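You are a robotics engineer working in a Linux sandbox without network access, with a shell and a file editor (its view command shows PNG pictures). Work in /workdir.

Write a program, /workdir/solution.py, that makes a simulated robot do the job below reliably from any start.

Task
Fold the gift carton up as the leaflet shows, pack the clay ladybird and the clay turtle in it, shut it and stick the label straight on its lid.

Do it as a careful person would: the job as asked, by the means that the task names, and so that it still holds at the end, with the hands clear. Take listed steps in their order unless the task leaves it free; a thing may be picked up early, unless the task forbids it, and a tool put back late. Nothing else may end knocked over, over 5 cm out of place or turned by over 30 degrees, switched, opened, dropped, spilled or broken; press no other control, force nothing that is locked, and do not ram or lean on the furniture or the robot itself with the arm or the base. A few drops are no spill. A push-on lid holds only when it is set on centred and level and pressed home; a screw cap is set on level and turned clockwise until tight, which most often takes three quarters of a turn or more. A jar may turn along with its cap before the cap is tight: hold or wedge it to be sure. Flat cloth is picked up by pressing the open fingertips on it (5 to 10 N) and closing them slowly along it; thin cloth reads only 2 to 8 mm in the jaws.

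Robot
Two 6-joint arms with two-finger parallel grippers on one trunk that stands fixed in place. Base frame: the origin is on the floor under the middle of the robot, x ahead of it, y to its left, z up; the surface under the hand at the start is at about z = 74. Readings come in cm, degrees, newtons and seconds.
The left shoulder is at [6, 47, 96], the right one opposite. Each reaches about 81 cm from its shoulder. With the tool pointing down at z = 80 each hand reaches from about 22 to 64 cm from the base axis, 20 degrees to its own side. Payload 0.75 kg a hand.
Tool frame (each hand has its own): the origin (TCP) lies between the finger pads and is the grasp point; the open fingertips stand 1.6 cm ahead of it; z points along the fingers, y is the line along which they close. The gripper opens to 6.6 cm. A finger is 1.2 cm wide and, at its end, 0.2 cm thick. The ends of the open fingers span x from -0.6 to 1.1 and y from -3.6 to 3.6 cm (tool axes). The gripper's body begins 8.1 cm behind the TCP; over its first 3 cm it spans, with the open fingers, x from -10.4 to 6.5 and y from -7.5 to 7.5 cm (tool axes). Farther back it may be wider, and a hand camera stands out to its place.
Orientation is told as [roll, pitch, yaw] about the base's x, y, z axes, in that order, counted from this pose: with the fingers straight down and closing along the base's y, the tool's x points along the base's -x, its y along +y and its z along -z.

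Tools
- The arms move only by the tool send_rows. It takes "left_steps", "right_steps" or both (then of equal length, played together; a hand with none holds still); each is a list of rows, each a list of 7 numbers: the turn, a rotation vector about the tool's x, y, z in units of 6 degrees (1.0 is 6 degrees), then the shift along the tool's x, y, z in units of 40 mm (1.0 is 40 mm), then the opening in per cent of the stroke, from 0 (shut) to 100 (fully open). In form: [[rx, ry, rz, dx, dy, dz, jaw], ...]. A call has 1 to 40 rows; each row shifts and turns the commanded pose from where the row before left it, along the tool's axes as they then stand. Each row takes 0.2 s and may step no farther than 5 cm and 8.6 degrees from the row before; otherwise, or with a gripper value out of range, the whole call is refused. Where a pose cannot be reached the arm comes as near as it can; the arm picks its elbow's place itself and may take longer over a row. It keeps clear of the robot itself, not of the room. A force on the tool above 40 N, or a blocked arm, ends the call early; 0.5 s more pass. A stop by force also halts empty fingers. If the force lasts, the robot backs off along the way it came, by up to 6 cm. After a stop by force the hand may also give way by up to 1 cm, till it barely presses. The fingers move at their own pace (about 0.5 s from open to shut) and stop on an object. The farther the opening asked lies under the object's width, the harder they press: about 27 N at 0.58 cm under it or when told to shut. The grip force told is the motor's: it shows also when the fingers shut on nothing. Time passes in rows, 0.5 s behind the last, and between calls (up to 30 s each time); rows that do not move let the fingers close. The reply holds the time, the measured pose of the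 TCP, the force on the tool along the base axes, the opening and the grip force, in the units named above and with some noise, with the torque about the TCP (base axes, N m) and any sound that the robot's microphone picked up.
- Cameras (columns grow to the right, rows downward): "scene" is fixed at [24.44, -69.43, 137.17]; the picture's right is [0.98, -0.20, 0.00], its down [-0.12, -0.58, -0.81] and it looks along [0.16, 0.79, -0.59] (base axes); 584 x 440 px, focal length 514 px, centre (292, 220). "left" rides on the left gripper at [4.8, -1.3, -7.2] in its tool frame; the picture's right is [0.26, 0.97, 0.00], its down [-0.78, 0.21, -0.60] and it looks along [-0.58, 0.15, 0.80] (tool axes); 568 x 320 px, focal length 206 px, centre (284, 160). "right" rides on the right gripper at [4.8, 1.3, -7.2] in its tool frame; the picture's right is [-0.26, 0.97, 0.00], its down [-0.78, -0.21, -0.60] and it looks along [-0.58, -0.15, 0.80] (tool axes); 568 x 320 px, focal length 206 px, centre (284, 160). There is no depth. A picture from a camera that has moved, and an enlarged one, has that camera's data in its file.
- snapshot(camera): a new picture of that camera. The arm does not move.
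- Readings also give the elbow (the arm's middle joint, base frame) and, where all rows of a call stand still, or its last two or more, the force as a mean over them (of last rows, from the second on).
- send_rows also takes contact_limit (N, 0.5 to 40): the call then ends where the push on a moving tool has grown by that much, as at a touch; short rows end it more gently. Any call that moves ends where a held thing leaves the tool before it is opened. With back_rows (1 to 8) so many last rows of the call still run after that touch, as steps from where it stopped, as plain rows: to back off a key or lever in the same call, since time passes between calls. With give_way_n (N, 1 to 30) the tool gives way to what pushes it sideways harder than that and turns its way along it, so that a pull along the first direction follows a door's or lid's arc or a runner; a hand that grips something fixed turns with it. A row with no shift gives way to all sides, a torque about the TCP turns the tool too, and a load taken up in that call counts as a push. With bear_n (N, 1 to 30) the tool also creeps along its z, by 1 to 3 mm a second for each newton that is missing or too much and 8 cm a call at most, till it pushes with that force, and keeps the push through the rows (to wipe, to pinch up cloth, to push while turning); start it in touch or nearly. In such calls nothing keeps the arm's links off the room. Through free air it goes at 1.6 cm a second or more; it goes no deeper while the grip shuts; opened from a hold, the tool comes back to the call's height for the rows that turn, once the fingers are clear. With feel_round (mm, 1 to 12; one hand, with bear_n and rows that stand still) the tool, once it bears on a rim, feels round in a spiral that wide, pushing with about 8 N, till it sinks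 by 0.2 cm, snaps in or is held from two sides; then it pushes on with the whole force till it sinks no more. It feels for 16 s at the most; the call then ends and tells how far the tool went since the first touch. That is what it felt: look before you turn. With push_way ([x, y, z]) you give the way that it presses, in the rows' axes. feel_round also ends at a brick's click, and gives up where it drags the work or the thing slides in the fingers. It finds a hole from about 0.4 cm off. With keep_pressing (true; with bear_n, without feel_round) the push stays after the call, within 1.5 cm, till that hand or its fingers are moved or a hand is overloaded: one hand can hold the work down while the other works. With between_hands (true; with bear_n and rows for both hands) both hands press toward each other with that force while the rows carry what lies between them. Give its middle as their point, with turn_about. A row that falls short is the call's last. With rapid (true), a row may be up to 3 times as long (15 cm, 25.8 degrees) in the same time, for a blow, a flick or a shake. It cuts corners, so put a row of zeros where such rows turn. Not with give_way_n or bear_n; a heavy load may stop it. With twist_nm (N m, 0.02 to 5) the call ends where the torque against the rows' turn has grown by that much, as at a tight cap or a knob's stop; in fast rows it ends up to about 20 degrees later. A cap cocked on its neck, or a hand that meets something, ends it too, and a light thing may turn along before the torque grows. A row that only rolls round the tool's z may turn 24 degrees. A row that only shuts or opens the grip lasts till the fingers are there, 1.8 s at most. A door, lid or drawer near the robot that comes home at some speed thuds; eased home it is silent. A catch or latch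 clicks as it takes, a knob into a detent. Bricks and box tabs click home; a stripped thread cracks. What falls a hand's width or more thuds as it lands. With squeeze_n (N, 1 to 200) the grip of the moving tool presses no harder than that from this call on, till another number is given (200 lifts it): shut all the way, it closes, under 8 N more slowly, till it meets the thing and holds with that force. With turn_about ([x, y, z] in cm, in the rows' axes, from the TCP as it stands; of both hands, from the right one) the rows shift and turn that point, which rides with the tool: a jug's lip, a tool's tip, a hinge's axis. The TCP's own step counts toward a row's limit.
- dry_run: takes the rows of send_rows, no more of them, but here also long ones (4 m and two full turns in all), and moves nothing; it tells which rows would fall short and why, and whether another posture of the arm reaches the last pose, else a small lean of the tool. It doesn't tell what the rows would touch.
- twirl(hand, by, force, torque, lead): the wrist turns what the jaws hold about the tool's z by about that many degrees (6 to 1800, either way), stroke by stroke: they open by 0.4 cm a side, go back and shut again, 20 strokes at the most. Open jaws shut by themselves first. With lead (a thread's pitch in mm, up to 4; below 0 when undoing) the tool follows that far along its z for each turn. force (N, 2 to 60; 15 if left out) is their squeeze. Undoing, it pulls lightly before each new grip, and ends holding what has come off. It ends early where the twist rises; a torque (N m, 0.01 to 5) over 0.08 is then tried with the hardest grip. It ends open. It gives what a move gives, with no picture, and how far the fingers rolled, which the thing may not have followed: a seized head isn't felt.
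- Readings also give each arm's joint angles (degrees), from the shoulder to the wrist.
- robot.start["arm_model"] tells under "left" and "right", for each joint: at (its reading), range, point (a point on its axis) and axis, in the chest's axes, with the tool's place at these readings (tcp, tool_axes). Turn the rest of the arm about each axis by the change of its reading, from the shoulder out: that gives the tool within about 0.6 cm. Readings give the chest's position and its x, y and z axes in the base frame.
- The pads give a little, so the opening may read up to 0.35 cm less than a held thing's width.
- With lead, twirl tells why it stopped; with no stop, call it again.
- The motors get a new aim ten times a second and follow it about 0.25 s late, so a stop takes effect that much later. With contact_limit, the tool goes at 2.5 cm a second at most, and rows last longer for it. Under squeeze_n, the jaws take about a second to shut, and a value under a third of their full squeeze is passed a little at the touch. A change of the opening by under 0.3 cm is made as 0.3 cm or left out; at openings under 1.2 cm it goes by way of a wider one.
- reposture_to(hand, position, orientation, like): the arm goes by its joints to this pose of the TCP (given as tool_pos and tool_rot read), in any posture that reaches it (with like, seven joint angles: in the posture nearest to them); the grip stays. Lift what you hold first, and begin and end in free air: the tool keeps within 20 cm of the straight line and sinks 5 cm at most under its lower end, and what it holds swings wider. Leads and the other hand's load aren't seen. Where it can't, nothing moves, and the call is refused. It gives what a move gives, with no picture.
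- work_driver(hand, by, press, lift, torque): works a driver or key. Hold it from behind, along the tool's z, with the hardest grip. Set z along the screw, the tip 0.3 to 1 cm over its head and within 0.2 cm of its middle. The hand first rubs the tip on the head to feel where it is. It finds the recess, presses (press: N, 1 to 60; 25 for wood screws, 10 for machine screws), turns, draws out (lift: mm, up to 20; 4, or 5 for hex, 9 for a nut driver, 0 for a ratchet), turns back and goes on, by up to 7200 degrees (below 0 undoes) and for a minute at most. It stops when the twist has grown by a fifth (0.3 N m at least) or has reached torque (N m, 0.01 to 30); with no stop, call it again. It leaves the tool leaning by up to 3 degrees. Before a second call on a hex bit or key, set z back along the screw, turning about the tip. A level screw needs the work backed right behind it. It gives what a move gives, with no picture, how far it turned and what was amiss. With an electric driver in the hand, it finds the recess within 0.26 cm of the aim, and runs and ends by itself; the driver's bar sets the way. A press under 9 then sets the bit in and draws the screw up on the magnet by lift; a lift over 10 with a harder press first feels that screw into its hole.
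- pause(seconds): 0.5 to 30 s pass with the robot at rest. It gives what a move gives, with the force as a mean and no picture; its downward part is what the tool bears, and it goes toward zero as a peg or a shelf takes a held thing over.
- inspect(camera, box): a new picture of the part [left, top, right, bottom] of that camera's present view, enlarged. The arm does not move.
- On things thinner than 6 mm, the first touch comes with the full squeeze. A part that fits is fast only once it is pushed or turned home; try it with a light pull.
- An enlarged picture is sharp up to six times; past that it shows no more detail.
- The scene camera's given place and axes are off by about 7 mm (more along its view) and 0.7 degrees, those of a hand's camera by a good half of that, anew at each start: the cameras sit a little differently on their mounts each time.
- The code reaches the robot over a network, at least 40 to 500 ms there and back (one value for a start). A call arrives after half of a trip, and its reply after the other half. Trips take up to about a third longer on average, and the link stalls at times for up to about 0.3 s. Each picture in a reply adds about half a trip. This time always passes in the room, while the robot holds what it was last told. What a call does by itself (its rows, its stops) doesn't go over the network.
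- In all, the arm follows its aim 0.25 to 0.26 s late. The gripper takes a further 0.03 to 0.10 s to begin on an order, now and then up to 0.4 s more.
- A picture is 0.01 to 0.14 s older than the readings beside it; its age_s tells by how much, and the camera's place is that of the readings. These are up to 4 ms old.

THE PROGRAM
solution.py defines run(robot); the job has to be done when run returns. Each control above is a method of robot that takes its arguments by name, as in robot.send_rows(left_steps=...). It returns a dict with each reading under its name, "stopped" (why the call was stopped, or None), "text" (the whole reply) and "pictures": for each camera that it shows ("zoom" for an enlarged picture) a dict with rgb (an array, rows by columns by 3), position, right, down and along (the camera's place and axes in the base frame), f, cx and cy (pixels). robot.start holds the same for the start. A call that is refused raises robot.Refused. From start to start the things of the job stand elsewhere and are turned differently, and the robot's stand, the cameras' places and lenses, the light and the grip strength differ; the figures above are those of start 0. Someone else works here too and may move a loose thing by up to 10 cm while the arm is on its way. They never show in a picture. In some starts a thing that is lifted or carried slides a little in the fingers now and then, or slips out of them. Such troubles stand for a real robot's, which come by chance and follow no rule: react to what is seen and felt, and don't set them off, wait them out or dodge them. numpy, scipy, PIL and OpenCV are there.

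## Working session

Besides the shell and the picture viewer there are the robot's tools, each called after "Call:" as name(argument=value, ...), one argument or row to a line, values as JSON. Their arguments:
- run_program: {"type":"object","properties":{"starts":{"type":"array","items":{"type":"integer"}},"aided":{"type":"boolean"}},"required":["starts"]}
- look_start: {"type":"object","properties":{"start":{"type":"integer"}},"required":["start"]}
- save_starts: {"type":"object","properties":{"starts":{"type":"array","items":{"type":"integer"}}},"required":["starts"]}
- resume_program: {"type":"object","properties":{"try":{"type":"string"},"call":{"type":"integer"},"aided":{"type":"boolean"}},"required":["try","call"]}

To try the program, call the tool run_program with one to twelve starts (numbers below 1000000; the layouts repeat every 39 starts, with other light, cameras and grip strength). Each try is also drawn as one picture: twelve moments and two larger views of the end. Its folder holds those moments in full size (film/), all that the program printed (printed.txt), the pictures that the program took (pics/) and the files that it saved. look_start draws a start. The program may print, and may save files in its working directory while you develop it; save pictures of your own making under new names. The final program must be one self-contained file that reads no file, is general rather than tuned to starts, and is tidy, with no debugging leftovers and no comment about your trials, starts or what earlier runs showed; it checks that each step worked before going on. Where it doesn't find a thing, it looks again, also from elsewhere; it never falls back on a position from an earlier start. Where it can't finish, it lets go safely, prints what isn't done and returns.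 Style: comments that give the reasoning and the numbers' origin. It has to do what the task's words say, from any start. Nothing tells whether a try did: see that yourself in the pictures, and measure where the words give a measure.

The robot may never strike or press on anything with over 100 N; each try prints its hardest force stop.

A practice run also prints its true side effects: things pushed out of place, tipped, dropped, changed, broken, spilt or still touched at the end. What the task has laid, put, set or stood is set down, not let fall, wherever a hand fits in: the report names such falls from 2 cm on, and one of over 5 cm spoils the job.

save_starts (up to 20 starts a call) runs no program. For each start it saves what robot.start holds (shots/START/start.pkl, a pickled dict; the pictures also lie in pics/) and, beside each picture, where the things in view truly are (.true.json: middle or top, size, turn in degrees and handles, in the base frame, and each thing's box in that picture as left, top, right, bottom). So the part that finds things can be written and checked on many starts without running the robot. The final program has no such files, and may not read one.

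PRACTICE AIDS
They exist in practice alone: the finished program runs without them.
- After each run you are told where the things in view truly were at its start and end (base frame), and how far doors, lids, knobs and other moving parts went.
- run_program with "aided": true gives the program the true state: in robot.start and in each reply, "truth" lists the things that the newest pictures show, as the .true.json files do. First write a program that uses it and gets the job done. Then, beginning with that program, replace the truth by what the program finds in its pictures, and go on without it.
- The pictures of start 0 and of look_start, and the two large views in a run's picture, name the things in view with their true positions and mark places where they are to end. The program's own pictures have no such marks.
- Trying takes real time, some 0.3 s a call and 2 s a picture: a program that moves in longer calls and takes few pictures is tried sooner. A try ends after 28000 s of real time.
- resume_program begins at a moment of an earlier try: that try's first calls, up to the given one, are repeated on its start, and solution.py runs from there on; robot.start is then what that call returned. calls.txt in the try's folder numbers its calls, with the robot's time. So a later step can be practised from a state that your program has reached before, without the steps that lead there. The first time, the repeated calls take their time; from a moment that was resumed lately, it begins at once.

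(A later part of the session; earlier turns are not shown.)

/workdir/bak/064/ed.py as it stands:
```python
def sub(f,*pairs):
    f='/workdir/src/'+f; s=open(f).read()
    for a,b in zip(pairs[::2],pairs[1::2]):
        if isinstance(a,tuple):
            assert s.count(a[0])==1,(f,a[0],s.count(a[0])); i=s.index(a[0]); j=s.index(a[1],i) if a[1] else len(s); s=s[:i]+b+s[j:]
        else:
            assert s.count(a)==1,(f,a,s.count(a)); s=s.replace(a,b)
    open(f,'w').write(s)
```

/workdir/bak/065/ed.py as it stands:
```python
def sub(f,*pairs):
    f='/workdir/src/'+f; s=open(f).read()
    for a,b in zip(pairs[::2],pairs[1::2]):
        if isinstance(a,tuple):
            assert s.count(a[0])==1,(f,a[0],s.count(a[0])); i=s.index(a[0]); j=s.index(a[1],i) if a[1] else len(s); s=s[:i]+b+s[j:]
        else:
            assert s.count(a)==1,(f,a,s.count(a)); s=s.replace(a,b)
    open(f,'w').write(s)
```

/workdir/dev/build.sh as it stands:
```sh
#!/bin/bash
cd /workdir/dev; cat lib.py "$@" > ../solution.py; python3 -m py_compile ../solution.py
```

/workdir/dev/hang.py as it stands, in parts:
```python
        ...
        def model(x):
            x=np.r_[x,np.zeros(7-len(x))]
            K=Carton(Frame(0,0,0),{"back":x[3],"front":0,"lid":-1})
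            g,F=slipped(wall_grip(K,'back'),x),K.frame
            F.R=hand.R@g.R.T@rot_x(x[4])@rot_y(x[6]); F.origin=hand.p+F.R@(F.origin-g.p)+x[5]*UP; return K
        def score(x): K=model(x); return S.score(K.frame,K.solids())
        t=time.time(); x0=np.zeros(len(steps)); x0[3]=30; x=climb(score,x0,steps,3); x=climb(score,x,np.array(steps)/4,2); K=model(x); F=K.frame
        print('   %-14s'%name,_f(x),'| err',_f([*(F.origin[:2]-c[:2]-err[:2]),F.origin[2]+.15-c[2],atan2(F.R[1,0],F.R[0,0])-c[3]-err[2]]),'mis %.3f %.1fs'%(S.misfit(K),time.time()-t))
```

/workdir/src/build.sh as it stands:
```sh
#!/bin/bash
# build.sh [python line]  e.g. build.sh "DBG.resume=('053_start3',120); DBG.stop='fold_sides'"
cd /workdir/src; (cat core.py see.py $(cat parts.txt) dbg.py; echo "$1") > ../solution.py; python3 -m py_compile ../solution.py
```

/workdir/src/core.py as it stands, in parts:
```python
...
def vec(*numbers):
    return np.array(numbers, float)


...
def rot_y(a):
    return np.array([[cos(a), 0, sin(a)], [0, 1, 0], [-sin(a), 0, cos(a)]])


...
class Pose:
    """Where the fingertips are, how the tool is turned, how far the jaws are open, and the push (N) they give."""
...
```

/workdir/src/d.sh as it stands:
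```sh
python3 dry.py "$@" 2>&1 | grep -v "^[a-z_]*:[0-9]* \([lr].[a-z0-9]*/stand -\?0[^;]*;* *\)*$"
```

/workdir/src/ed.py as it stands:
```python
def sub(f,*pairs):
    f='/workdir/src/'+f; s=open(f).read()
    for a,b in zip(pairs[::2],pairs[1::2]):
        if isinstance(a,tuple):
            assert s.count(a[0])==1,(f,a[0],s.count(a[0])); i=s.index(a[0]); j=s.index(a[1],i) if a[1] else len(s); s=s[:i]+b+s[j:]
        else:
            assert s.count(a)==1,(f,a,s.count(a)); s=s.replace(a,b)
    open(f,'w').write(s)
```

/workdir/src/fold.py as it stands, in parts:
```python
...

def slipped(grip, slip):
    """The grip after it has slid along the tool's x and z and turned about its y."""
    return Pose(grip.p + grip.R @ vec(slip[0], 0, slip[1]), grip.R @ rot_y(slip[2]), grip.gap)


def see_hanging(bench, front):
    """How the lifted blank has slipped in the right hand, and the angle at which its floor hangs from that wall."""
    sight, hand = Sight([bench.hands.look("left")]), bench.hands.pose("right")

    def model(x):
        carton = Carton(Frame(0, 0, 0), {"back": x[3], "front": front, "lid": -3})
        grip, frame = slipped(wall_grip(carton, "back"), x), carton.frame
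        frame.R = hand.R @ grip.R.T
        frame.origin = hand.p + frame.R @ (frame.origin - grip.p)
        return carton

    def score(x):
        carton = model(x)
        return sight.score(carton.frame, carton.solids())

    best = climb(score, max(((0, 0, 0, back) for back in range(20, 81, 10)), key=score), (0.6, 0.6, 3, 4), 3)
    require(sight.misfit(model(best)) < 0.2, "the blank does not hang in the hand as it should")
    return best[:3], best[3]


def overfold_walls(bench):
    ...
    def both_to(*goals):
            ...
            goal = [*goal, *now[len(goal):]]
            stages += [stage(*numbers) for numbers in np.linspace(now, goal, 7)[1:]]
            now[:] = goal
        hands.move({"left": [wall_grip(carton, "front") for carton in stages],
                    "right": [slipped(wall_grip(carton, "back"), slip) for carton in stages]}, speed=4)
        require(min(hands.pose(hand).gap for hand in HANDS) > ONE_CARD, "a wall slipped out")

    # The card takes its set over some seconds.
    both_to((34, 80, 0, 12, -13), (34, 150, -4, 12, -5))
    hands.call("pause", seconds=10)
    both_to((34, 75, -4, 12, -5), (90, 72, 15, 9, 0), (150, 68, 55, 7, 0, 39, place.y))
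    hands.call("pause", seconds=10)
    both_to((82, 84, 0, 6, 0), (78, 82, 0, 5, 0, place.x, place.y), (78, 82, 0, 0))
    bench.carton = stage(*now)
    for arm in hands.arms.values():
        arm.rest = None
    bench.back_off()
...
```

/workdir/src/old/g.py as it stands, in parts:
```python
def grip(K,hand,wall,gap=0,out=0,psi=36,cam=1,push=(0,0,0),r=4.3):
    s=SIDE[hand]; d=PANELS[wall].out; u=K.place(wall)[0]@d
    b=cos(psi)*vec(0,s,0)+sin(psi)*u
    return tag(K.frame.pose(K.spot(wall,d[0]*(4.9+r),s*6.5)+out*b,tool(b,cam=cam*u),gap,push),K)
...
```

```bash
cd /workdir/src; cat > /tmp/e5.py <<'EOF'
from ed import sub
sub('fold.py',
('def slipped(grip, slip):','def see_hanging'),
'''def slipped(grip, slip):
    """The grip after it has slid along the tool's x and z and turned about its y. The turn is counted about the
    blank's middle, so that a search can tell it from a slide."""
    middle, turn = vec(-4, 0, 14), rot_y(slip[2])
    return Pose(grip.p + grip.R @ (vec(slip[0], 0, slip[1]) + middle - turn @ middle), grip.R @ turn, grip.gap)


''',
'{"back": x[3], "front": front, "lid": -3})','{"back": x[3], "front": front})',
'both_to((34, 80, 0, 12, -13), (34, 150, -4, 12, -5))','both_to((34, 80, 0, 12, -13), (29, 155, -9, 12.4, -5))')
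EOF
PYTHONPATH=.:$PYTHONPATH python3 /tmp/e5.py; cd ..; sed -i 's/"lid":-1/"lid":0/; s/ x=climb(score,x,np.array(steps)\/4,2);//; s/,(.+roll+z+pitch.,(.6,.6,3,4,3,.5,3))//' dev/hang.py; python3 dev/hang.py '071*' | cut -c1-100
```

```text
071_start12 calib err [ 0.03 -0.09 -0.31] {'rbe': 7.9, 'rlw': 1.0, 'bw': 29.7, 'row': 0.8, 'rfe': 1.
   4              1.0 0.1 3.0 29.5 | err -0.2 -0.2 0.1 -0.1 mis 0.016 0.1s
   +roll          1.0 0.1 3.0 29.0 -0.8 | err -0.1 -0.2 -0.0 -0.1 mis 0.016 0.1s
   +roll+z        1.0 0.1 3.0 27.5 -0.8 0.2 | err -0.1 -0.2 0.1 -0.0 mis 0.014 0.1s
071_start16 calib err [0.31 0.21 0.09] {'rbe': 7.8, 'rlw': 0.8, 'bw': 30.0, 'lid': 0.8, 'row': 0.9, 
   4              -1.8 -0.4 -6.4 27.5 | err -0.1 -0.2 -0.1 0.2 mis 0.008 0.1s
   +roll          -1.8 -0.3 -5.6 28.0 0.8 | err -0.1 -0.2 0.0 0.9 mis 0.011 0.1s
   +roll+z        -1.6 -0.3 -5.6 28.0 1.1 0.1 | err -0.2 -0.2 0.1 0.9 mis 0.011 0.2s
071_start2 calib err [0.24 0.7  0.58] {'rbe': 7.0, 'bw': 30.4}
   4              -0.4 -0.1 -0.4 27.5 | err -0.1 -0.1 -0.1 0.4 mis 0.010 0.1s
   +roll          -0.4 -0.1 -0.4 27.5 0.0 | err -0.1 -0.1 -0.1 0.4 mis 0.010 0.1s
   +roll+z        -0.4 -0.1 -0.4 27.5 0.0 0.0 | err -0.1 -0.1 -0.1 0.4 mis 0.010 0.1s
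071_start4 calib err [0.15 0.09 0.78] {'rbe': 8.0, 'rlw': -1.4, 'bw': 29.7}
   4              -0.1 0.0 -0.4 28.5 | err -0.1 -0.1 -0.2 -0.0 mis 0.010 0.1s
   +roll          -0.1 0.0 -0.4 28.5 0.0 | err -0.1 -0.1 -0.2 -0.0 mis 0.010 0.1s
   +roll+z        -0.1 -0.1 -0.8 26.0 -0.8 0.4 | err -0.1 -0.0 -0.2 -0.4 mis 0.008 0.1s
```

```bash
cd /workdir/src; T='overfold|both_to' ./d.sh 4 3 15; ./build.sh ""; mkdir -p ../bak/072; cp *.py ../bak/072/
```

```text
t 897.7000000000003
```

Call:
run_program(
  starts=[34,35,36,37,38,40,48,50,52,56,57,59],
  aided=true,
)

```text
start 34: the program ran to its end; ended at 939 s after 379 calls; force stops 0; side effects: none; picture: runs/072_start34/film.png
truly, at the start (base frame, cm): gift carton middle [38.8, 1.1, 74.7], turned -90.0 degrees; clay ladybird middle [54.9, 38.4, 75.5], turned 79.0 degrees; gift carton inside top [39.2, 1.1, 74.9], turned -90.0 degrees; clay turtle middle [59.3, 20.3, 75.5], turned 49.0 degrees; label middle [49.2, -31.0, 82.1], turned -90.0 degrees; gift carton left inner wall middle [38.9, 18.8, 74.7], turned to -0.0 degrees (shut 90.0, open 0.0); gift carton right front ear middle [31.1, -9.0, 74.7], turned to -0.0 degrees (shut 90.0, open 0.0); gift carton left wall top middle [38.9, 15.6, 74.7], turned to -0.0 degrees (shut 90.0, open 0.0); gift carton left outer wall middle [38.9, 12.4, 74.7], turned to 0.0 degrees (shut 90.0, open 0.0); gift carton front wall middle [31.0, 1.1, 74.7], turned to 0.0 degrees (shut 90.0, open 0.0); gift carton left front ear middle [31.2, 11.2, 74.7], turned to -0.0 degrees (shut 90.0, open 0.0); gift carton right outer wall middle [38.8, -10.2, 74.7], turned to 0.0 degrees (shut 90.0, open 0.0); gift carton right wall top middle [38.8, -13.5,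 74.7], turned to -0.0 degrees (shut 90.0, open 0.0); gift carton left back ear middle [46.6, 11.1, 74.7], turned to 0.0 degrees (shut 90.0, open 0.0); gift carton right inner wall middle [38.7, -16.7, 74.7], turned to -0.0 degrees (shut 90.0, open 0.0); gift carton right back ear middle [46.5, -9.1, 74.7], turned to 0.0 degrees (shut 90.0, open 0.0)
truly, at the end (base frame, cm): gift carton inside top [39.7, 5.3, 74.9], turned -81.0 degrees; label middle [39.3, 3.5, 80.6], turned -81.0 degrees; gift carton lid middle [39.3, 5.3, 80.4], turned to 91.5 degrees (shut 90.0, open 0.0); gift carton left wall top middle [38.0, 13.2, 80.6], turned to 94.0 degrees (shut 90.0, open 0.0); gift carton right wall top middle [40.5, -2.7, 80.6], turned to 94.1 degrees (shut 90.0, open 0.0); gift carton back wall middle [44.1, 6.0, 77.7], turned to 91.3 degrees (shut 90.0, open 0.0); gift carton right lid wing middle [40.5, -1.4, 78.3], turned to 101.2 degrees (shut 90.0, open 0.0); gift carton tuck flap middle [34.7, 4.5, 77.6], turned to 88.1 degrees (shut 90.0, open 0.0); gift carton front wall middle [34.4, 4.5, 77.7], turned to 89.1 degrees (shut 90.0, open 0.0); gift carton left inner wall middle [38.1, 12.8, 77.7], turned to 85.3 degrees (shut 90.0, open 0.0); gift carton right inner wall middle [40.5, -2.3, 77.7], turned to 85.2 degrees (shut 90.0, open 0.0); gift carton right outer wall middle [40.6, -3.0, 77.7], turned to 89.6 degrees (shut 90.0, open 0.0); blue craft board middle [46.3, 1.1, 74.3], turned -90.0 degrees; label feeder middle [53.7, -31.0, 78.3], turned -90.0 degrees; leaflet middle [82.0, 1.4, 87.3], turned -90.0 degrees
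truly, parts that move: gift carton left inner wall turns from 90 (shut) to 0 (open) degrees: -0 at the start, -0 to 109.2 on the way, 85.3 at the end; gift carton right front ear turns from 90 (shut) to 0 (open) degrees: -0 at the start, -1.3 to 172 on the way, 89.7 at the end; gift carton left wall top turns from 90 (shut) to 0 (open) degrees: -0 at the start, -0.2 to 98.8 on the way, 94 at the end; gift carton left outer wall turns from 90 (shut) to 0 (open) degrees: 0 at the start, -1.9 to 90.6 on the way, 89.6 at the end; gift carton front wall turns from 90 (shut) to 0 (open) degrees: 0 at the start, 0 to 140.2 on the way, 89.1 at the end; gift carton left front ear turns from 90 (shut) to 0 (open) degrees: -0 at the start, -7.7 to 172 on the way, 89.4 at the end; gift carton right outer wall turns from 90 (shut) to 0 (open) degrees: 0 at the start, -5.3 to 91.7 on the way, 89.6 at the end; gift carton right wall top turns from 90 (shut) to 0 (open) degrees: -0 at the start, -0 to 95.6 on the way, 94.1 at the end
Done.

start 35: the program ran to its end; ended at 980 s after 360 calls; force stops 0; side effects: none; picture: runs/072_start35/film.png
truly, at the start (base frame, cm): gift carton middle [28.6, -5.1, 74.7], turned -90.0 degrees; clay ladybird middle [42.0, 31.8, 75.5], turned -106.0 degrees; gift carton inside top [29.0, -5.1, 74.9], turned -90.0 degrees; clay turtle middle [29.0, 32.7, 75.5], turned -77.0 degrees; label middle [39.0, -37.1, 82.1], turned -90.0 degrees; gift carton left inner wall middle [28.6, 12.7, 74.7], turned to -0.0 degrees (shut 90.0, open 0.0); gift carton left wall top middle [28.6, 9.5, 74.7], turned to -0.0 degrees (shut 90.0, open 0.0); gift carton left back ear middle [36.3, 5.0, 74.7], turned to 0.0 degrees (shut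 90.0, open 0.0); gift carton left lid wing middle [44.1, 4.2, 74.7], turned to 0.0 degrees (shut 90.0, open 0.0); gift carton left outer wall middle [28.6, 6.2, 74.7], turned to 0.0 degrees (shut 90.0, open 0.0); gift carton right outer wall middle [28.5, -16.4, 74.7], turned to 0.0 degrees (shut 90.0, open 0.0); gift carton right front ear middle [20.9, -15.2, 74.7], turned to -0.0 degrees (shut 90.0, open 0.0); gift carton front wall middle [20.8, -5.0, 74.7], turned to 0.0 degrees (shut 90.0, open 0.0); gift carton right wall top middle [28.5, -19.7, 74.7], turned to -0.0 degrees (shut 90.0, open 0.0); gift carton right back ear middle [36.3, -15.2, 74.7], turned to 0.0 degrees (shut 90.0, open 0.0); gift carton back wall middle [36.5, -5.1, 74.7], turned to -0.0 degrees (shut 90.0, open 0.0)
truly, at the end (base frame, cm): gift carton inside top [38.9, 5.6, 74.9], turned -80.0 degrees; label middle [39.0, 3.5, 80.6], turned -80.0 degrees; gift carton lid middle [38.6, 5.5, 80.4], turned to 91.5 degrees (shut 90.0, open 0.0); gift carton left wall top middle [37.1, 13.4, 80.6], turned to 93.8 degrees (shut 90.0, open 0.0); gift carton right wall top middle [40.0, -2.3, 80.6], turned to 94.0 degrees (shut 90.0, open 0.0); gift carton back wall middle [43.3, 6.4, 77.7], turned to 91.3 degrees (shut 90.0, open 0.0); gift carton left lid wing middle [37.5, 12.2, 78.3], turned to 101.1 degrees (shut 90.0, open 0.0); gift carton right lid wing middle [39.9, -1.1, 78.3], turned to 101.1 degrees (shut 90.0, open 0.0); gift carton tuck flap middle [34.0, 4.7, 77.6], turned to 88.1 degrees (shut 90.0, open 0.0); gift carton front wall middle [33.7, 4.7, 77.7], turned to 89.1 degrees (shut 90.0, open 0.0); gift carton left inner wall middle [37.2, 13.1, 77.7], turned to 85.5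 degrees (shut 90.0, open 0.0); gift carton right inner wall middle [39.9, -2.0, 77.7], turned to 85.3 degrees (shut 90.0, open 0.0); gift carton left outer wall middle [37.0, 13.8, 77.7], turned to 89.5 degrees (shut 90.0, open 0.0); gift carton right outer wall middle [40.0, -2.7, 77.7], turned to 89.6 degrees (shut 90.0, open 0.0); blue craft board middle [36.0, -5.0, 74.3], turned -90.0 degrees; label feeder middle [43.6, -37.1, 78.3], turned -90.0 degrees
truly, parts that move: gift carton left inner wall turns from 90 (shut) to 0 (open) degrees: -0 at the start, -0 to 109.5 on the way, 85.5 at the end; gift carton left wall top turns from 90 (shut) to 0 (open) degrees: -0 at the start, -0 to 98.9 on the way, 93.8 at the end; gift carton left back ear turns from 90 (shut) to 0 (open) degrees: 0 at the start, -1.5 to 172 on the way, 89.4 at the end; gift carton left lid wing turns from 90 (shut) to 0 (open) degrees: 0 at the start, -4.2 to 172 on the way, 101.1 at the end; gift carton left outer wall turns from 90 (shut) to 0 (open) degrees: 0 at the start, -1.5 to 90.4 on the way, 89.5 at the end; gift carton right outer wall turns from 90 (shut) to 0 (open) degrees: 0 at the start, -4.4 to 91.5 on the way, 89.6 at the end; gift carton right front ear turns from 90 (shut) to 0 (open) degrees: -0 at the start, -1.3 to 172 on the way, 89.7 at the end; gift carton front wall turns from 90 (shut) to 0 (open) degrees: 0 at the start, 0 to 140.7 on the way, 89.1 at the end
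Done.

start 36: the program ran to its end; ended at 920 s after 353 calls; force stops 0; side effects: none; picture: runs/072_start36/film.png
truly, at the start (base frame, cm): gift carton middle [34.0, -2.0, 74.7], turned -90.0 degrees; clay ladybird middle [55.4, 20.1, 75.5], turned 11.0 degrees; gift carton inside top [34.4, -2.0, 74.9], turned -90.0 degrees; clay turtle middle [39.9, 32.4, 75.5], turned 98.0 degrees; label middle [44.5, -34.0, 82.1], turned -90.0 degrees; gift carton right outer wall middle [34.0, -13.3, 74.7], turned to 0.0 degrees (shut 90.0, open 0.0); gift carton right wall top middle [34.0, -16.6, 74.7], turned to -0.0 degrees (shut 90.0, open 0.0); gift carton right inner wall middle [34.0, -19.8, 74.7], turned to -0.0 degrees (shut 90.0, open 0.0); gift carton right front ear middle [26.3, -12.1, 74.7], turned to -0.0 degrees (shut 90.0, open 0.0); gift carton right back ear middle [41.7, -12.1, 74.7], turned to 0.0 degrees (shut 90.0, open 0.0); gift carton front wall middle [26.2, -2.0, 74.7], turned to 0.0 degrees (shut 90.0, open 0.0); gift carton back wall middle [41.9, -2.0, 74.7], turned to -0.0 degrees (shut 90.0, open 0.0); blue craft board middle [41.5, -2.0, 74.3], turned -90.0 degrees; gift carton left wall top middle [34.0, 12.6, 74.7], turned to -0.0 degrees (shut 90.0, open 0.0); gift carton left inner wall middle [34.0, 15.8, 74.7], turned to -0.0 degrees (shut 90.0, open 0.0); gift carton left outer wall middle [34.0, 9.3, 74.7], turned to 0.0 degrees (shut 90.0, open 0.0)
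truly, at the end (base frame, cm): gift carton inside top [39.4, 5.5, 74.9], turned -79.0 degrees; label middle [39.5, 3.4, 80.6], turned -80.0 degrees; gift carton lid middle [39.1, 5.5, 80.4], turned to 91.5 degrees (shut 90.0, open 0.0); gift carton left wall top middle [37.5, 13.3, 80.6], turned to 93.8 degrees (shut 90.0, open 0.0); gift carton right wall top middle [40.6, -2.4, 80.6], turned to 93.7 degrees (shut 90.0, open 0.0); gift carton back wall middle [43.8, 6.4, 77.7], turned to 91.3 degrees (shut 90.0, open 0.0); gift carton right lid wing middle [40.5, -1.2, 78.3], turned to 101.1 degrees (shut 90.0, open 0.0); gift carton tuck flap middle [34.5, 4.6, 77.6], turned to 88.1 degrees (shut 90.0, open 0.0); gift carton front wall middle [34.2, 4.5, 77.7], turned to 89.2 degrees (shut 90.0, open 0.0); gift carton left inner wall middle [37.6, 13.0, 77.7], turned to 85.5 degrees (shut 90.0, open 0.0); gift carton right inner wall middle [40.5, -2.0, 77.7], turned to 85.5 degrees (shut 90.0, open 0.0); gift carton right outer wall middle [40.6, -2.7, 77.7], turned to 89.6 degrees (shut 90.0, open 0.0); blue craft board middle [41.4, -1.9, 74.3], turned -90.0 degrees; label feeder middle [49.1, -34.0, 78.3], turned -90.0 degrees; leaflet middle [74.5, -2.0, 87.3], turned -90.0 degrees
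truly, parts that move: gift carton right outer wall turns from 90 (shut) to 0 (open) degrees: 0 at the start, -5.1 to 90.9 on the way, 89.6 at the end; gift carton right wall top turns from 90 (shut) to 0 (open) degrees: -0 at the start, -0 to 95.4 on the way, 93.7 at the end; gift carton right inner wall turns from 90 (shut) to 0 (open) degrees: -0 at the start, -0 to 110.1 on the way, 85.5 at the end; gift carton right front ear turns from 90 (shut) to 0 (open) degrees: -0 at the start, -1.2 to 172 on the way, 89.8 at the end; gift carton right back ear turns from 90 (shut) to 0 (open) degrees: 0 at the start, -2.3 to 172 on the way, 89.8 at the end; gift carton front wall turns from 90 (shut) to 0 (open) degrees: 0 at the start, 0 to 141.2 on the way, 89.2 at the end; gift carton back wall turns from 90 (shut) to 0 (open) degrees: -0 at the start, -0 to 136.5 on the way, 91.3 at the end; gift carton left wall top turns from 90 (shut) to 0 (open) degrees: -0 at the start, -0 to 98.8 on the way, 93.8 at the end
Done.

start 37: the program ran to its end; ended at 898 s after 358 calls; force stops 0; side effects: none; picture: runs/072_start37/film.png
truly, at the start (base frame, cm): gift carton middle [34.0, -2.0, 74.7], turned -90.0 degrees; clay ladybird middle [48.5, 23.0, 75.5], turned 95.0 degrees; gift carton inside top [34.4, -2.0, 74.9], turned -90.0 degrees; clay turtle middle [36.9, 35.3, 75.5], turned 6.0 degrees; label middle [44.5, -34.0, 82.1], turned -90.0 degrees; gift carton left wall top middle [34.0, 12.6, 74.7], turned to -0.0 degrees (shut 90.0, open 0.0); gift carton right outer wall middle [34.0, -13.3, 74.7], turned to 0.0 degrees (shut 90.0, open 0.0); gift carton left inner wall middle [34.0, 15.8, 74.7], turned to -0.0 degrees (shut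 90.0, open 0.0); gift carton left outer wall middle [34.0, 9.3, 74.7], turned to 0.0 degrees (shut 90.0, open 0.0); gift carton right wall top middle [34.0, -16.6, 74.7], turned to -0.0 degrees (shut 90.0, open 0.0); gift carton right front ear middle [26.3, -12.1, 74.7], turned to -0.0 degrees (shut 90.0, open 0.0); gift carton left front ear middle [26.3, 8.1, 74.7], turned to -0.0 degrees (shut 90.0, open 0.0); gift carton right inner wall middle [34.0, -19.8, 74.7], turned to -0.0 degrees (shut 90.0, open 0.0); gift carton right back ear middle [41.7, -12.1, 74.7], turned to 0.0 degrees (shut 90.0, open 0.0); gift carton left back ear middle [41.7, 8.1, 74.7], turned to 0.0 degrees (shut 90.0, open 0.0); gift carton front wall middle [26.2, -2.0, 74.7], turned to 0.0 degrees (shut 90.0, open 0.0)
truly, at the end (base frame, cm): gift carton inside top [37.6, 5.7, 74.9], turned -80.0 degrees; label middle [37.4, 3.5, 80.6], turned -81.0 degrees; gift carton lid middle [37.3, 5.6, 80.4], turned to 91.5 degrees (shut 90.0, open 0.0); gift carton left wall top middle [35.9, 13.5, 80.6], turned to 93.9 degrees (shut 90.0, open 0.0); gift carton right wall top middle [38.6, -2.3, 80.6], turned to 94.0 degrees (shut 90.0, open 0.0); gift carton back wall middle [42.0, 6.4, 77.7], turned to 91.3 degrees (shut 90.0, open 0.0); gift carton right lid wing middle [38.6, -1.1, 78.3], turned to 101.8 degrees (shut 90.0, open 0.0); gift carton front wall middle [32.4, 4.7, 77.7], turned to 89.2 degrees (shut 90.0, open 0.0); gift carton left inner wall middle [35.9, 13.1, 77.7], turned to 85.4 degrees (shut 90.0, open 0.0); gift carton right inner wall middle [38.6, -1.9, 77.7], turned to 85.3 degrees (shut 90.0, open 0.0); gift carton right outer wall middle [38.7, -2.6, 77.7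], turned to 89.6 degrees (shut 90.0, open 0.0); blue craft board middle [41.4, -2.0, 74.3], turned -90.0 degrees; label feeder middle [49.1, -34.0, 78.3], turned -90.0 degrees; leaflet middle [76.4, -7.5, 87.3], turned -89.0 degrees
truly, parts that move: gift carton left wall top turns from 90 (shut) to 0 (open) degrees: -0 at the start, -0 to 98.7 on the way, 93.9 at the end; gift carton right outer wall turns from 90 (shut) to 0 (open) degrees: 0 at the start, -4.6 to 91.4 on the way, 89.6 at the end; gift carton left inner wall turns from 90 (shut) to 0 (open) degrees: -0 at the start, -0 to 109.2 on the way, 85.4 at the end; gift carton left outer wall turns from 90 (shut) to 0 (open) degrees: 0 at the start, -1.4 to 90.3 on the way, 89.5 at the end; gift carton right wall top turns from 90 (shut) to 0 (open) degrees: -0 at the start, -0 to 95.6 on the way, 94 at the end; gift carton right front ear turns from 90 (shut) to 0 (open) degrees: -0 at the start, -1.3 to 172 on the way, 89.7 at the end; gift carton left front ear turns from 90 (shut) to 0 (open) degrees: -0 at the start, -8.1 to 172 on the way, 89.4 at the end; gift carton right inner wall turns from 90 (shut) to 0 (open) degrees: -0 at the start, -0 to 110 on the way, 85.3 at the end
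Done.

start 38: the program ran to its end; ended at 979 s after 365 calls; force stops 0; side effects: none; picture: runs/072_start38/film.png
truly, at the start (base frame, cm): gift carton middle [29.0, 8.0, 74.7], turned -90.0 degrees; clay ladybird middle [43.3, 28.2, 75.5], turned -81.0 degrees; gift carton inside top [29.4, 8.0, 74.9], turned -90.0 degrees; clay turtle middle [50.4, 37.4, 75.5], turned 12.0 degrees; label middle [39.5, -24.0, 82.1], turned -90.0 degrees; gift carton left inner wall middle [29.0, 25.8, 74.7], turned to -0.0 degrees (shut 90.0, open 0.0); gift carton right outer wall middle [29.0, -3.3, 74.7], turned to 0.0 degrees (shut 90.0, open 0.0); gift carton left wall top middle [29.0, 22.6, 74.7], turned to -0.0 degrees (shut 90.0, open 0.0); gift carton right wall top middle [29.0, -6.6, 74.7], turned to -0.0 degrees (shut 90.0, open 0.0); gift carton right back ear middle [36.7, -2.1, 74.7], turned to 0.0 degrees (shut 90.0, open 0.0); gift carton left back ear middle [36.7, 18.1, 74.7], turned to 0.0 degrees (shut 90.0, open 0.0); gift carton right front ear middle [21.3, -2.1, 74.7], turned to -0.0 degrees (shut 90.0, open 0.0); gift carton right inner wall middle [29.0, -9.8, 74.7], turned to -0.0 degrees (shut 90.0, open 0.0); gift carton left outer wall middle [29.0, 19.3, 74.7], turned to 0.0 degrees (shut 90.0, open 0.0); gift carton left lid wing middle [44.5, 17.3, 74.7], turned to 0.0 degrees (shut 90.0, open 0.0); gift carton back wall middle [36.9, 8.0, 74.7], turned to -0.0 degrees (shut 90.0, open 0.0)
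truly, at the end (base frame, cm): label middle [39.1, 8.7, 80.6], turned -79.0 degrees; gift carton lid middle [38.4, 10.8, 80.4], turned to 91.5 degrees (shut 90.0, open 0.0); gift carton left wall top middle [36.6, 18.6, 80.6], turned to 91.7 degrees (shut 90.0, open 0.0); gift carton right wall top middle [40.1, 2.9, 80.6], turned to 94.1 degrees (shut 90.0, open 0.0); gift carton back wall middle [43.1, 11.8, 77.7], turned to 91.3 degrees (shut 90.0, open 0.0); gift carton right lid wing middle [40.0, 4.1, 78.3], turned to 100.4 degrees (shut 90.0, open 0.0); gift carton tuck flap middle [33.9, 9.7, 77.6], turned to 88.1 degrees (shut 90.0, open 0.0); gift carton front wall middle [33.6, 9.7, 77.7], turned to 89.1 degrees (shut 90.0, open 0.0); gift carton left inner wall middle [36.7, 18.2, 77.8], turned to 87.6 degrees (shut 90.0, open 0.0); gift carton right inner wall middle [40.1, 3.3, 77.7], turned to 85.2 degrees (shut 90.0, open 0.0); gift carton left outer wall middle [36.6, 18.9, 77.7], turned to 89.5 degrees (shut 90.0, open 0.0); gift carton right outer wall middle [40.2, 2.6, 77.7], turned to 89.6 degrees (shut 90.0, open 0.0); blue craft board middle [36.4, 8.0, 74.3], turned -90.0 degrees; label feeder middle [44.1, -24.0, 78.3], turned -90.0 degrees; leaflet middle [70.8, 8.1, 87.3], turned -93.0 degrees
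truly, parts that move: gift carton left inner wall turns from 90 (shut) to 0 (open) degrees: -0 at the start, -0.2 to 109.3 on the way, 87.6 at the end; gift carton right outer wall turns from 90 (shut) to 0 (open) degrees: 0 at the start, -5.3 to 90.3 on the way, 89.6 at the end; gift carton left wall top turns from 90 (shut) to 0 (open) degrees: -0 at the start, -0.5 to 98.8 on the way, 91.7 at the end; gift carton right wall top turns from 90 (shut) to 0 (open) degrees: -0 at the start, -0 to 95.7 on the way, 94.1 at the end; gift carton right back ear turns from 90 (shut) to 0 (open) degrees: 0 at the start, -3.2 to 172 on the way, 90 at the end; gift carton left back ear turns from 90 (shut) to 0 (open) degrees: 0 at the start, -1.3 to 172 on the way, 89.6 at the end; gift carton right front ear turns from 90 (shut) to 0 (open) degrees: -0 at the start, -1.3 to 172 on the way, 90 at the end; gift carton right inner wall turns from 90 (shut) to 0 (open) degrees: -0 at the start, -0 to 109.8 on the way, 85.2 at the end
Done.

start 40: the program ran to its end; ended at 896 s after 350 calls; force stops 0; side effects: none; picture: runs/072_start40/film.png
truly, at the start (base frame, cm): gift carton middle [33.3, 9.7, 74.7], turned -90.0 degrees; clay ladybird middle [30.7, 46.8, 75.5], turned -174.0 degrees; gift carton inside top [33.7, 9.7, 74.9], turned -90.0 degrees; clay turtle middle [46.7, 37.3, 75.5], turned 174.0 degrees; label middle [44.0, -22.3, 82.1], turned -90.0 degrees; gift carton left inner wall middle [33.2, 27.5, 74.7], turned to -0.0 degrees (shut 90.0, open 0.0); gift carton left wall top middle [33.2, 24.3, 74.7], turned to -0.0 degrees (shut 90.0, open 0.0); gift carton right front ear middle [25.6, -0.5, 74.7], turned to -0.0 degrees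 (shut 90.0, open 0.0); gift carton right outer wall middle [33.3, -1.6, 74.7], turned to 0.0 degrees (shut 90.0, open 0.0); gift carton right wall top middle [33.4, -4.9, 74.7], turned to -0.0 degrees (shut 90.0, open 0.0); gift carton right inner wall middle [33.4, -8.1, 74.7], turned to -0.0 degrees (shut 90.0, open 0.0); gift carton left outer wall middle [33.3, 21.0, 74.7], turned to 0.0 degrees (shut 90.0, open 0.0); gift carton front wall middle [25.5, 9.7, 74.7], turned to 0.0 degrees (shut 90.0, open 0.0); gift carton right back ear middle [41.0, -0.4, 74.7], turned to 0.0 degrees (shut 90.0, open 0.0); gift carton left back ear middle [41.0, 19.8, 74.7], turned to 0.0 degrees (shut 90.0, open 0.0); gift carton left front ear middle [25.6, 19.8, 74.7], turned to -0.0 degrees (shut 90.0, open 0.0)
truly, at the end (base frame, cm): gift carton inside top [39.6, 11.9, 74.9], turned -80.0 degrees; label middle [39.5, 9.7, 80.6], turned -81.0 degrees; gift carton lid middle [39.3, 11.8, 80.4], turned to 91.5 degrees (shut 90.0, open 0.0); gift carton left wall top middle [37.9, 19.7, 80.6], turned to 93.9 degrees (shut 90.0, open 0.0); gift carton right wall top middle [40.6, 3.9, 80.6], turned to 93.9 degrees (shut 90.0, open 0.0); gift carton back wall middle [44.0, 12.6, 77.7], turned to 91.3 degrees (shut 90.0, open 0.0); gift carton right lid wing middle [40.5, 5.1, 78.3], turned to 100.9 degrees (shut 90.0, open 0.0); gift carton tuck flap middle [34.7, 11.1, 77.6], turned to 88.1 degrees (shut 90.0, open 0.0); gift carton front wall middle [34.4, 11.0, 77.7], turned to 89.2 degrees (shut 90.0, open 0.0); gift carton left inner wall middle [38.0, 19.4, 77.7], turned to 85.4 degrees (shut 90.0, open 0.0); gift carton right inner wall middle [40.5, 4.3, 77.7],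 turned to 85.3 degrees (shut 90.0, open 0.0); gift carton left outer wall middle [37.9, 20.1, 77.7], turned to 89.6 degrees (shut 90.0, open 0.0); gift carton right outer wall middle [40.6, 3.6, 77.7], turned to 89.6 degrees (shut 90.0, open 0.0); blue craft board middle [40.7, 9.7, 74.3], turned -90.0 degrees; label feeder middle [48.5, -22.2, 78.3], turned -90.0 degrees; leaflet middle [75.2, 16.5, 87.3], turned -90.0 degrees
truly, parts that move: gift carton left inner wall turns from 90 (shut) to 0 (open) degrees: -0 at the start, -0.3 to 109.5 on the way, 85.4 at the end; gift carton left wall top turns from 90 (shut) to 0 (open) degrees: -0 at the start, -0.5 to 98.8 on the way, 93.9 at the end; gift carton right front ear turns from 90 (shut) to 0 (open) degrees: -0 at the start, -1.3 to 172 on the way, 90 at the end; gift carton right outer wall turns from 90 (shut) to 0 (open) degrees: 0 at the start, -4.9 to 90.3 on the way, 89.6 at the end; gift carton right wall top turns from 90 (shut) to 0 (open) degrees: -0 at the start, -0 to 95.5 on the way, 93.9 at the end; gift carton right inner wall turns from 90 (shut) to 0 (open) degrees: -0 at the start, -0 to 110.1 on the way, 85.3 at the end; gift carton left outer wall turns from 90 (shut) to 0 (open) degrees: 0 at the start, -2.6 to 90.6 on the way, 89.6 at the end; gift carton front wall turns from 90 (shut) to 0 (open) degrees: 0 at the start, 0 to 139.9 on the way, 89.2 at the end
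Done.

start 48: the program ran to its end; ended at 924 s after 371 calls; force stops 0; side effects: none; picture: runs/072_start48/film.png
truly, at the start (base frame, cm): gift carton middle [28.0, 5.9, 74.7], turned -90.0 degrees; clay ladybird middle [40.9, 27.2, 75.5], turned 63.0 degrees; gift carton inside top [28.4, 5.9, 74.9], turned -90.0 degrees; clay turtle middle [37.1, 37.2, 75.5], turned 150.0 degrees; label middle [38.7, -26.1, 82.1], turned -90.0 degrees; gift carton right outer wall middle [28.1, -5.4, 74.7], turned to 0.0 degrees (shut 90.0, open 0.0); gift carton right wall top middle [28.1, -8.7, 74.7], turned to -0.0 degrees (shut 90.0, open 0.0); gift carton right front ear middle [20.4, -4.3, 74.7], turned to -0.0 degrees (shut 90.0, open 0.0); gift carton right inner wall middle [28.1, -11.9, 74.7], turned to -0.0 degrees (shut 90.0, open 0.0); gift carton right back ear middle [35.8, -4.2, 74.7], turned to 0.0 degrees (shut 90.0, open 0.0); gift carton left inner wall middle [28.0, 23.7, 74.7], turned to -0.0 degrees (shut 90.0, open 0.0); gift carton left wall top middle [28.0, 20.5, 74.7], turned to -0.0 degrees (shut 90.0, open 0.0); gift carton left back ear middle [35.7, 16.0, 74.7], turned to 0.0 degrees (shut 90.0, open 0.0); gift carton left outer wall middle [28.0, 17.2, 74.7], turned to 0.0 degrees (shut 90.0, open 0.0); gift carton front wall middle [20.2, 5.8, 74.7], turned to 0.0 degrees (shut 90.0, open 0.0); gift carton back wall middle [35.9, 5.9, 74.7], turned to -0.0 degrees (shut 90.0, open 0.0)
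truly, at the end (base frame, cm): gift carton inside top [38.3, 8.0, 74.9], turned -80.0 degrees; label middle [38.1, 6.2, 80.6], turned -81.0 degrees; gift carton lid middle [37.9, 7.9, 80.4], turned to 91.5 degrees (shut 90.0, open 0.0); gift carton left wall top middle [36.5, 15.8, 80.6], turned to 94.1 degrees (shut 90.0, open 0.0); gift carton right wall top middle [39.3, 0.0, 80.6], turned to 94.0 degrees (shut 90.0, open 0.0); gift carton back wall middle [42.7, 8.7, 77.7], turned to 91.3 degrees (shut 90.0, open 0.0); gift carton right lid wing middle [39.2, 1.2, 78.3], turned to 100.9 degrees (shut 90.0, open 0.0); gift carton tuck flap middle [33.3, 7.1, 77.6], turned to 88.1 degrees (shut 90.0, open 0.0); gift carton front wall middle [33.0, 7.1, 77.7], turned to 89.1 degrees (shut 90.0, open 0.0); gift carton left inner wall middle [36.6, 15.4, 77.7], turned to 85.2 degrees (shut 90.0, open 0.0); gift carton right inner wall middle [39.2, 0.4, 77.7], turned to 85.3 degrees (shut 90.0, open 0.0); gift carton left outer wall middle [36.5, 16.1, 77.7], turned to 89.6 degrees (shut 90.0, open 0.0); gift carton right outer wall middle [39.3, -0.3, 77.7], turned to 89.6 degrees (shut 90.0, open 0.0); blue craft board middle [35.5, 6.0, 74.3], turned -90.0 degrees; label feeder middle [43.2, -26.0, 78.3], turned -90.0 degrees; leaflet middle [70.5, 0.7, 87.3], turned -89.0 degrees
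truly, parts that move: gift carton right outer wall turns from 90 (shut) to 0 (open) degrees: 0 at the start, -4.9 to 90.5 on the way, 89.6 at the end; gift carton right wall top turns from 90 (shut) to 0 (open) degrees: -0 at the start, -0 to 95.7 on the way, 94 at the end; gift carton right front ear turns from 90 (shut) to 0 (open) degrees: -0 at the start, -1.3 to 172 on the way, 89.9 at the end; gift carton right inner wall turns from 90 (shut) to 0 (open) degrees: -0 at the start, -0 to 109.8 on the way, 85.3 at the end; gift carton right back ear turns from 90 (shut) to 0 (open) degrees: 0 at the start, -4.9 to 172 on the way, 90 at the end; gift carton left inner wall turns from 90 (shut) to 0 (open) degrees: -0 at the start, -0.6 to 105.2 on the way, 85.2 at the end; gift carton left wall top turns from 90 (shut) to 0 (open) degrees: -0 at the start, -0.9 to 98.8 on the way, 94.1 at the end; gift carton left back ear turns from 90 (shut) to 0 (open) degrees: 0 at the start, -1.3 to 172 on the way, 89.4 at the end
Done.

start 50: the program ran to its end; ended at 938 s after 387 calls; force stops 0; side effects: none; picture: runs/072_start50/film.png
truly, at the start (base frame, cm): gift carton middle [33.4, -6.1, 74.7], turned -90.0 degrees; clay ladybird middle [36.0, 19.1, 75.5], turned 61.0 degrees; gift carton inside top [33.8, -6.1, 74.9], turned -90.0 degrees; clay turtle middle [37.2, 31.2, 75.5], turned -62.0 degrees; label middle [43.7, -38.2, 82.1], turned -90.0 degrees; gift carton left inner wall middle [33.6, 11.7, 74.7], turned to -0.0 degrees (shut 90.0, open 0.0); gift carton left wall top middle [33.5, 8.5, 74.7], turned to -0.0 degrees (shut 90.0, open 0.0); gift carton right outer wall middle [33.3, -17.4, 74.7], turned to 0.0 degrees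 (shut 90.0, open 0.0); gift carton right wall top middle [33.3, -20.7, 74.7], turned to -0.0 degrees (shut 90.0, open 0.0); gift carton right front ear middle [25.6, -16.2, 74.7], turned to -0.0 degrees (shut 90.0, open 0.0); gift carton left outer wall middle [33.5, 5.2, 74.7], turned to 0.0 degrees (shut 90.0, open 0.0); gift carton left back ear middle [41.2, 4.0, 74.7], turned to 0.0 degrees (shut 90.0, open 0.0); gift carton right back ear middle [41.0, -16.3, 74.7], turned to 0.0 degrees (shut 90.0, open 0.0); gift carton right inner wall middle [33.3, -23.9, 74.7], turned to -0.0 degrees (shut 90.0, open 0.0); gift carton front wall middle [25.6, -6.0, 74.7], turned to 0.0 degrees (shut 90.0, open 0.0); gift carton back wall middle [41.3, -6.2, 74.7], turned to -0.0 degrees (shut 90.0, open 0.0)
truly, at the end (base frame, cm): gift carton inside top [38.8, 5.5, 74.9], turned -79.0 degrees; label middle [38.6, 3.3, 80.6], turned -80.0 degrees; gift carton lid middle [38.4, 5.5, 80.4], turned to 91.5 degrees (shut 90.0, open 0.0); gift carton left wall top middle [36.8, 13.3, 80.6], turned to 94.5 degrees (shut 90.0, open 0.0); gift carton right wall top middle [40.0, -2.4, 80.6], turned to 93.9 degrees (shut 90.0, open 0.0); gift carton back wall middle [43.1, 6.4, 77.7], turned to 91.3 degrees (shut 90.0, open 0.0); gift carton right lid wing middle [39.9, -1.2, 78.3], turned to 101.7 degrees (shut 90.0, open 0.0); gift carton tuck flap middle [33.8, 4.5, 77.6], turned to 88.1 degrees (shut 90.0, open 0.0); gift carton front wall middle [33.5, 4.5, 77.7], turned to 89.2 degrees (shut 90.0, open 0.0); gift carton left inner wall middle [36.9, 12.9, 77.7], turned to 84.8 degrees (shut 90.0, open 0.0); gift carton right inner wall middle [39.9, -2.0, 77.7], turned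 to 85.4 degrees (shut 90.0, open 0.0); gift carton left outer wall middle [36.7, 13.6, 77.7], turned to 89.6 degrees (shut 90.0, open 0.0); gift carton right outer wall middle [40.0, -2.7, 77.7], turned to 89.6 degrees (shut 90.0, open 0.0); blue craft board middle [40.8, -6.1, 74.3], turned -90.0 degrees; label feeder middle [48.2, -38.2, 78.3], turned -90.0 degrees; leaflet middle [74.9, -5.9, 87.3], turned -88.0 degrees
truly, parts that move: gift carton left inner wall turns from 90 (shut) to 0 (open) degrees: -0 at the start, -0 to 108.6 on the way, 84.8 at the end; gift carton left wall top turns from 90 (shut) to 0 (open) degrees: -0 at the start, -0 to 98.8 on the way, 94.5 at the end; gift carton right outer wall turns from 90 (shut) to 0 (open) degrees: 0 at the start, -3.9 to 90.5 on the way, 89.6 at the end; gift carton right wall top turns from 90 (shut) to 0 (open) degrees: -0 at the start, -0 to 95.7 on the way, 93.9 at the end; gift carton right front ear turns from 90 (shut) to 0 (open) degrees: -0 at the start, -1.3 to 172 on the way, 89.8 at the end; gift carton left outer wall turns from 90 (shut) to 0 (open) degrees: 0 at the start, -1.1 to 90.6 on the way, 89.6 at the end; gift carton left back ear turns from 90 (shut) to 0 (open) degrees: 0 at the start, -1.2 to 172 on the way, 89.4 at the end; gift carton right back ear turns from 90 (shut) to 0 (open) degrees: 0 at the start, -1.1 to 172 on the way, 89.8 at the end
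Done.

start 52: the program ran to its end; ended at 938 s after 369 calls; force stops 0; side effects: none; picture: runs/072_start52/film.png
truly, at the start (base frame, cm): gift carton middle [33.8, 13.2, 74.7], turned -91.0 degrees; clay ladybird middle [52.2, 50.5, 75.5], turned 93.0 degrees; gift carton inside top [34.2, 13.2, 74.9], turned -91.0 degrees; clay turtle middle [31.9, 43.8, 75.5], turned -57.0 degrees; label middle [44.1, -18.9, 82.1], turned -91.0 degrees; gift carton right wall top middle [33.7, -1.3, 74.7], turned to -0.0 degrees (shut 90.0, open 0.0); gift carton right outer wall middle [33.7, 1.9, 74.7], turned to 0.0 degrees (shut 90.0, open 0.0); gift carton right inner wall middle [33.7, -4.5, 74.7], turned to -0.0 degrees (shut 90.0, open 0.0); gift carton right back ear middle [41.4, 3.1, 74.7], turned to 0.0 degrees (shut 90.0, open 0.0); gift carton right front ear middle [26.0, 3.2, 74.7], turned to -0.0 degrees (shut 90.0, open 0.0); gift carton left inner wall middle [34.0, 31.0, 74.7], turned to -0.0 degrees (shut 90.0, open 0.0); gift carton left wall top middle [34.0, 27.8, 74.7], turned to -0.0 degrees (shut 90.0, open 0.0); gift carton right lid wing middle [49.3, 3.8, 74.7], turned to 0.0 degrees (shut 90.0, open 0.0); gift carton back wall middle [41.7, 13.2, 74.7], turned to -0.0 degrees (shut 90.0, open 0.0); blue craft board middle [41.3, 13.2, 74.3], turned -91.0 degrees; gift carton left outer wall middle [34.0, 24.5, 74.7], turned to 0.0 degrees (shut 90.0, open 0.0)
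truly, at the end (base frame, cm): gift carton inside top [38.3, 13.2, 74.9], turned -80.0 degrees; label middle [38.3, 11.2, 80.6], turned -81.0 degrees; gift carton lid middle [38.0, 13.1, 80.4], turned to 91.5 degrees (shut 90.0, open 0.0); gift carton left wall top middle [36.5, 21.0, 80.6], turned to 94.1 degrees (shut 90.0, open 0.0); gift carton right wall top middle [39.3, 5.2, 80.6], turned to 93.9 degrees (shut 90.0, open 0.0); gift carton back wall middle [42.7, 13.9, 77.7], turned to 91.3 degrees (shut 90.0, open 0.0); gift carton right lid wing middle [39.3, 6.4, 78.3], turned to 100.4 degrees (shut 90.0, open 0.0); gift carton tuck flap middle [33.4, 12.3, 77.6], turned to 88.1 degrees (shut 90.0, open 0.0); gift carton front wall middle [33.1, 12.2, 77.7], turned to 89.2 degrees (shut 90.0, open 0.0); gift carton left inner wall middle [36.6, 20.6, 77.7], turned to 85.2 degrees (shut 90.0, open 0.0); gift carton right inner wall middle [39.3, 5.6, 77.7], turned to 85.4 degrees (shut 90.0, open 0.0); gift carton left outer wall middle [36.5, 21.3, 77.7], turned to 89.6 degrees (shut 90.0, open 0.0); gift carton right outer wall middle [39.4, 4.9, 77.7], turned to 89.6 degrees (shut 90.0, open 0.0); blue craft board middle [41.3, 13.2, 74.3], turned -91.0 degrees; label feeder middle [48.6, -18.9, 78.3], turned -91.0 degrees; leaflet middle [76.3, 10.3, 87.3], turned -89.0 degrees
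truly, parts that move: gift carton right wall top turns from 90 (shut) to 0 (open) degrees: -0 at the start, -0 to 95.5 on the way, 93.9 at the end; gift carton right outer wall turns from 90 (shut) to 0 (open) degrees: 0 at the start, -7.2 to 90.5 on the way, 89.6 at the end; gift carton right inner wall turns from 90 (shut) to 0 (open) degrees: -0 at the start, -0 to 110 on the way, 85.4 at the end; gift carton right back ear turns from 90 (shut) to 0 (open) degrees: 0 at the start, 0 to 172 on the way, 89.6 at the end; gift carton right front ear turns from 90 (shut) to 0 (open) degrees: -0 at the start, -1.3 to 172 on the way, 89.6 at the end; gift carton left inner wall turns from 90 (shut) to 0 (open) degrees: -0 at the start, -0 to 108.9 on the way, 85.2 at the end; gift carton left wall top turns from 90 (shut) to 0 (open) degrees: -0 at the start, -0 to 98.8 on the way, 94.1 at the end; gift carton right lid wing turns from 90 (shut) to 0 (open) degrees: 0 at the start, -1.6 to 172 on the way, 100.4 at the end
Done.

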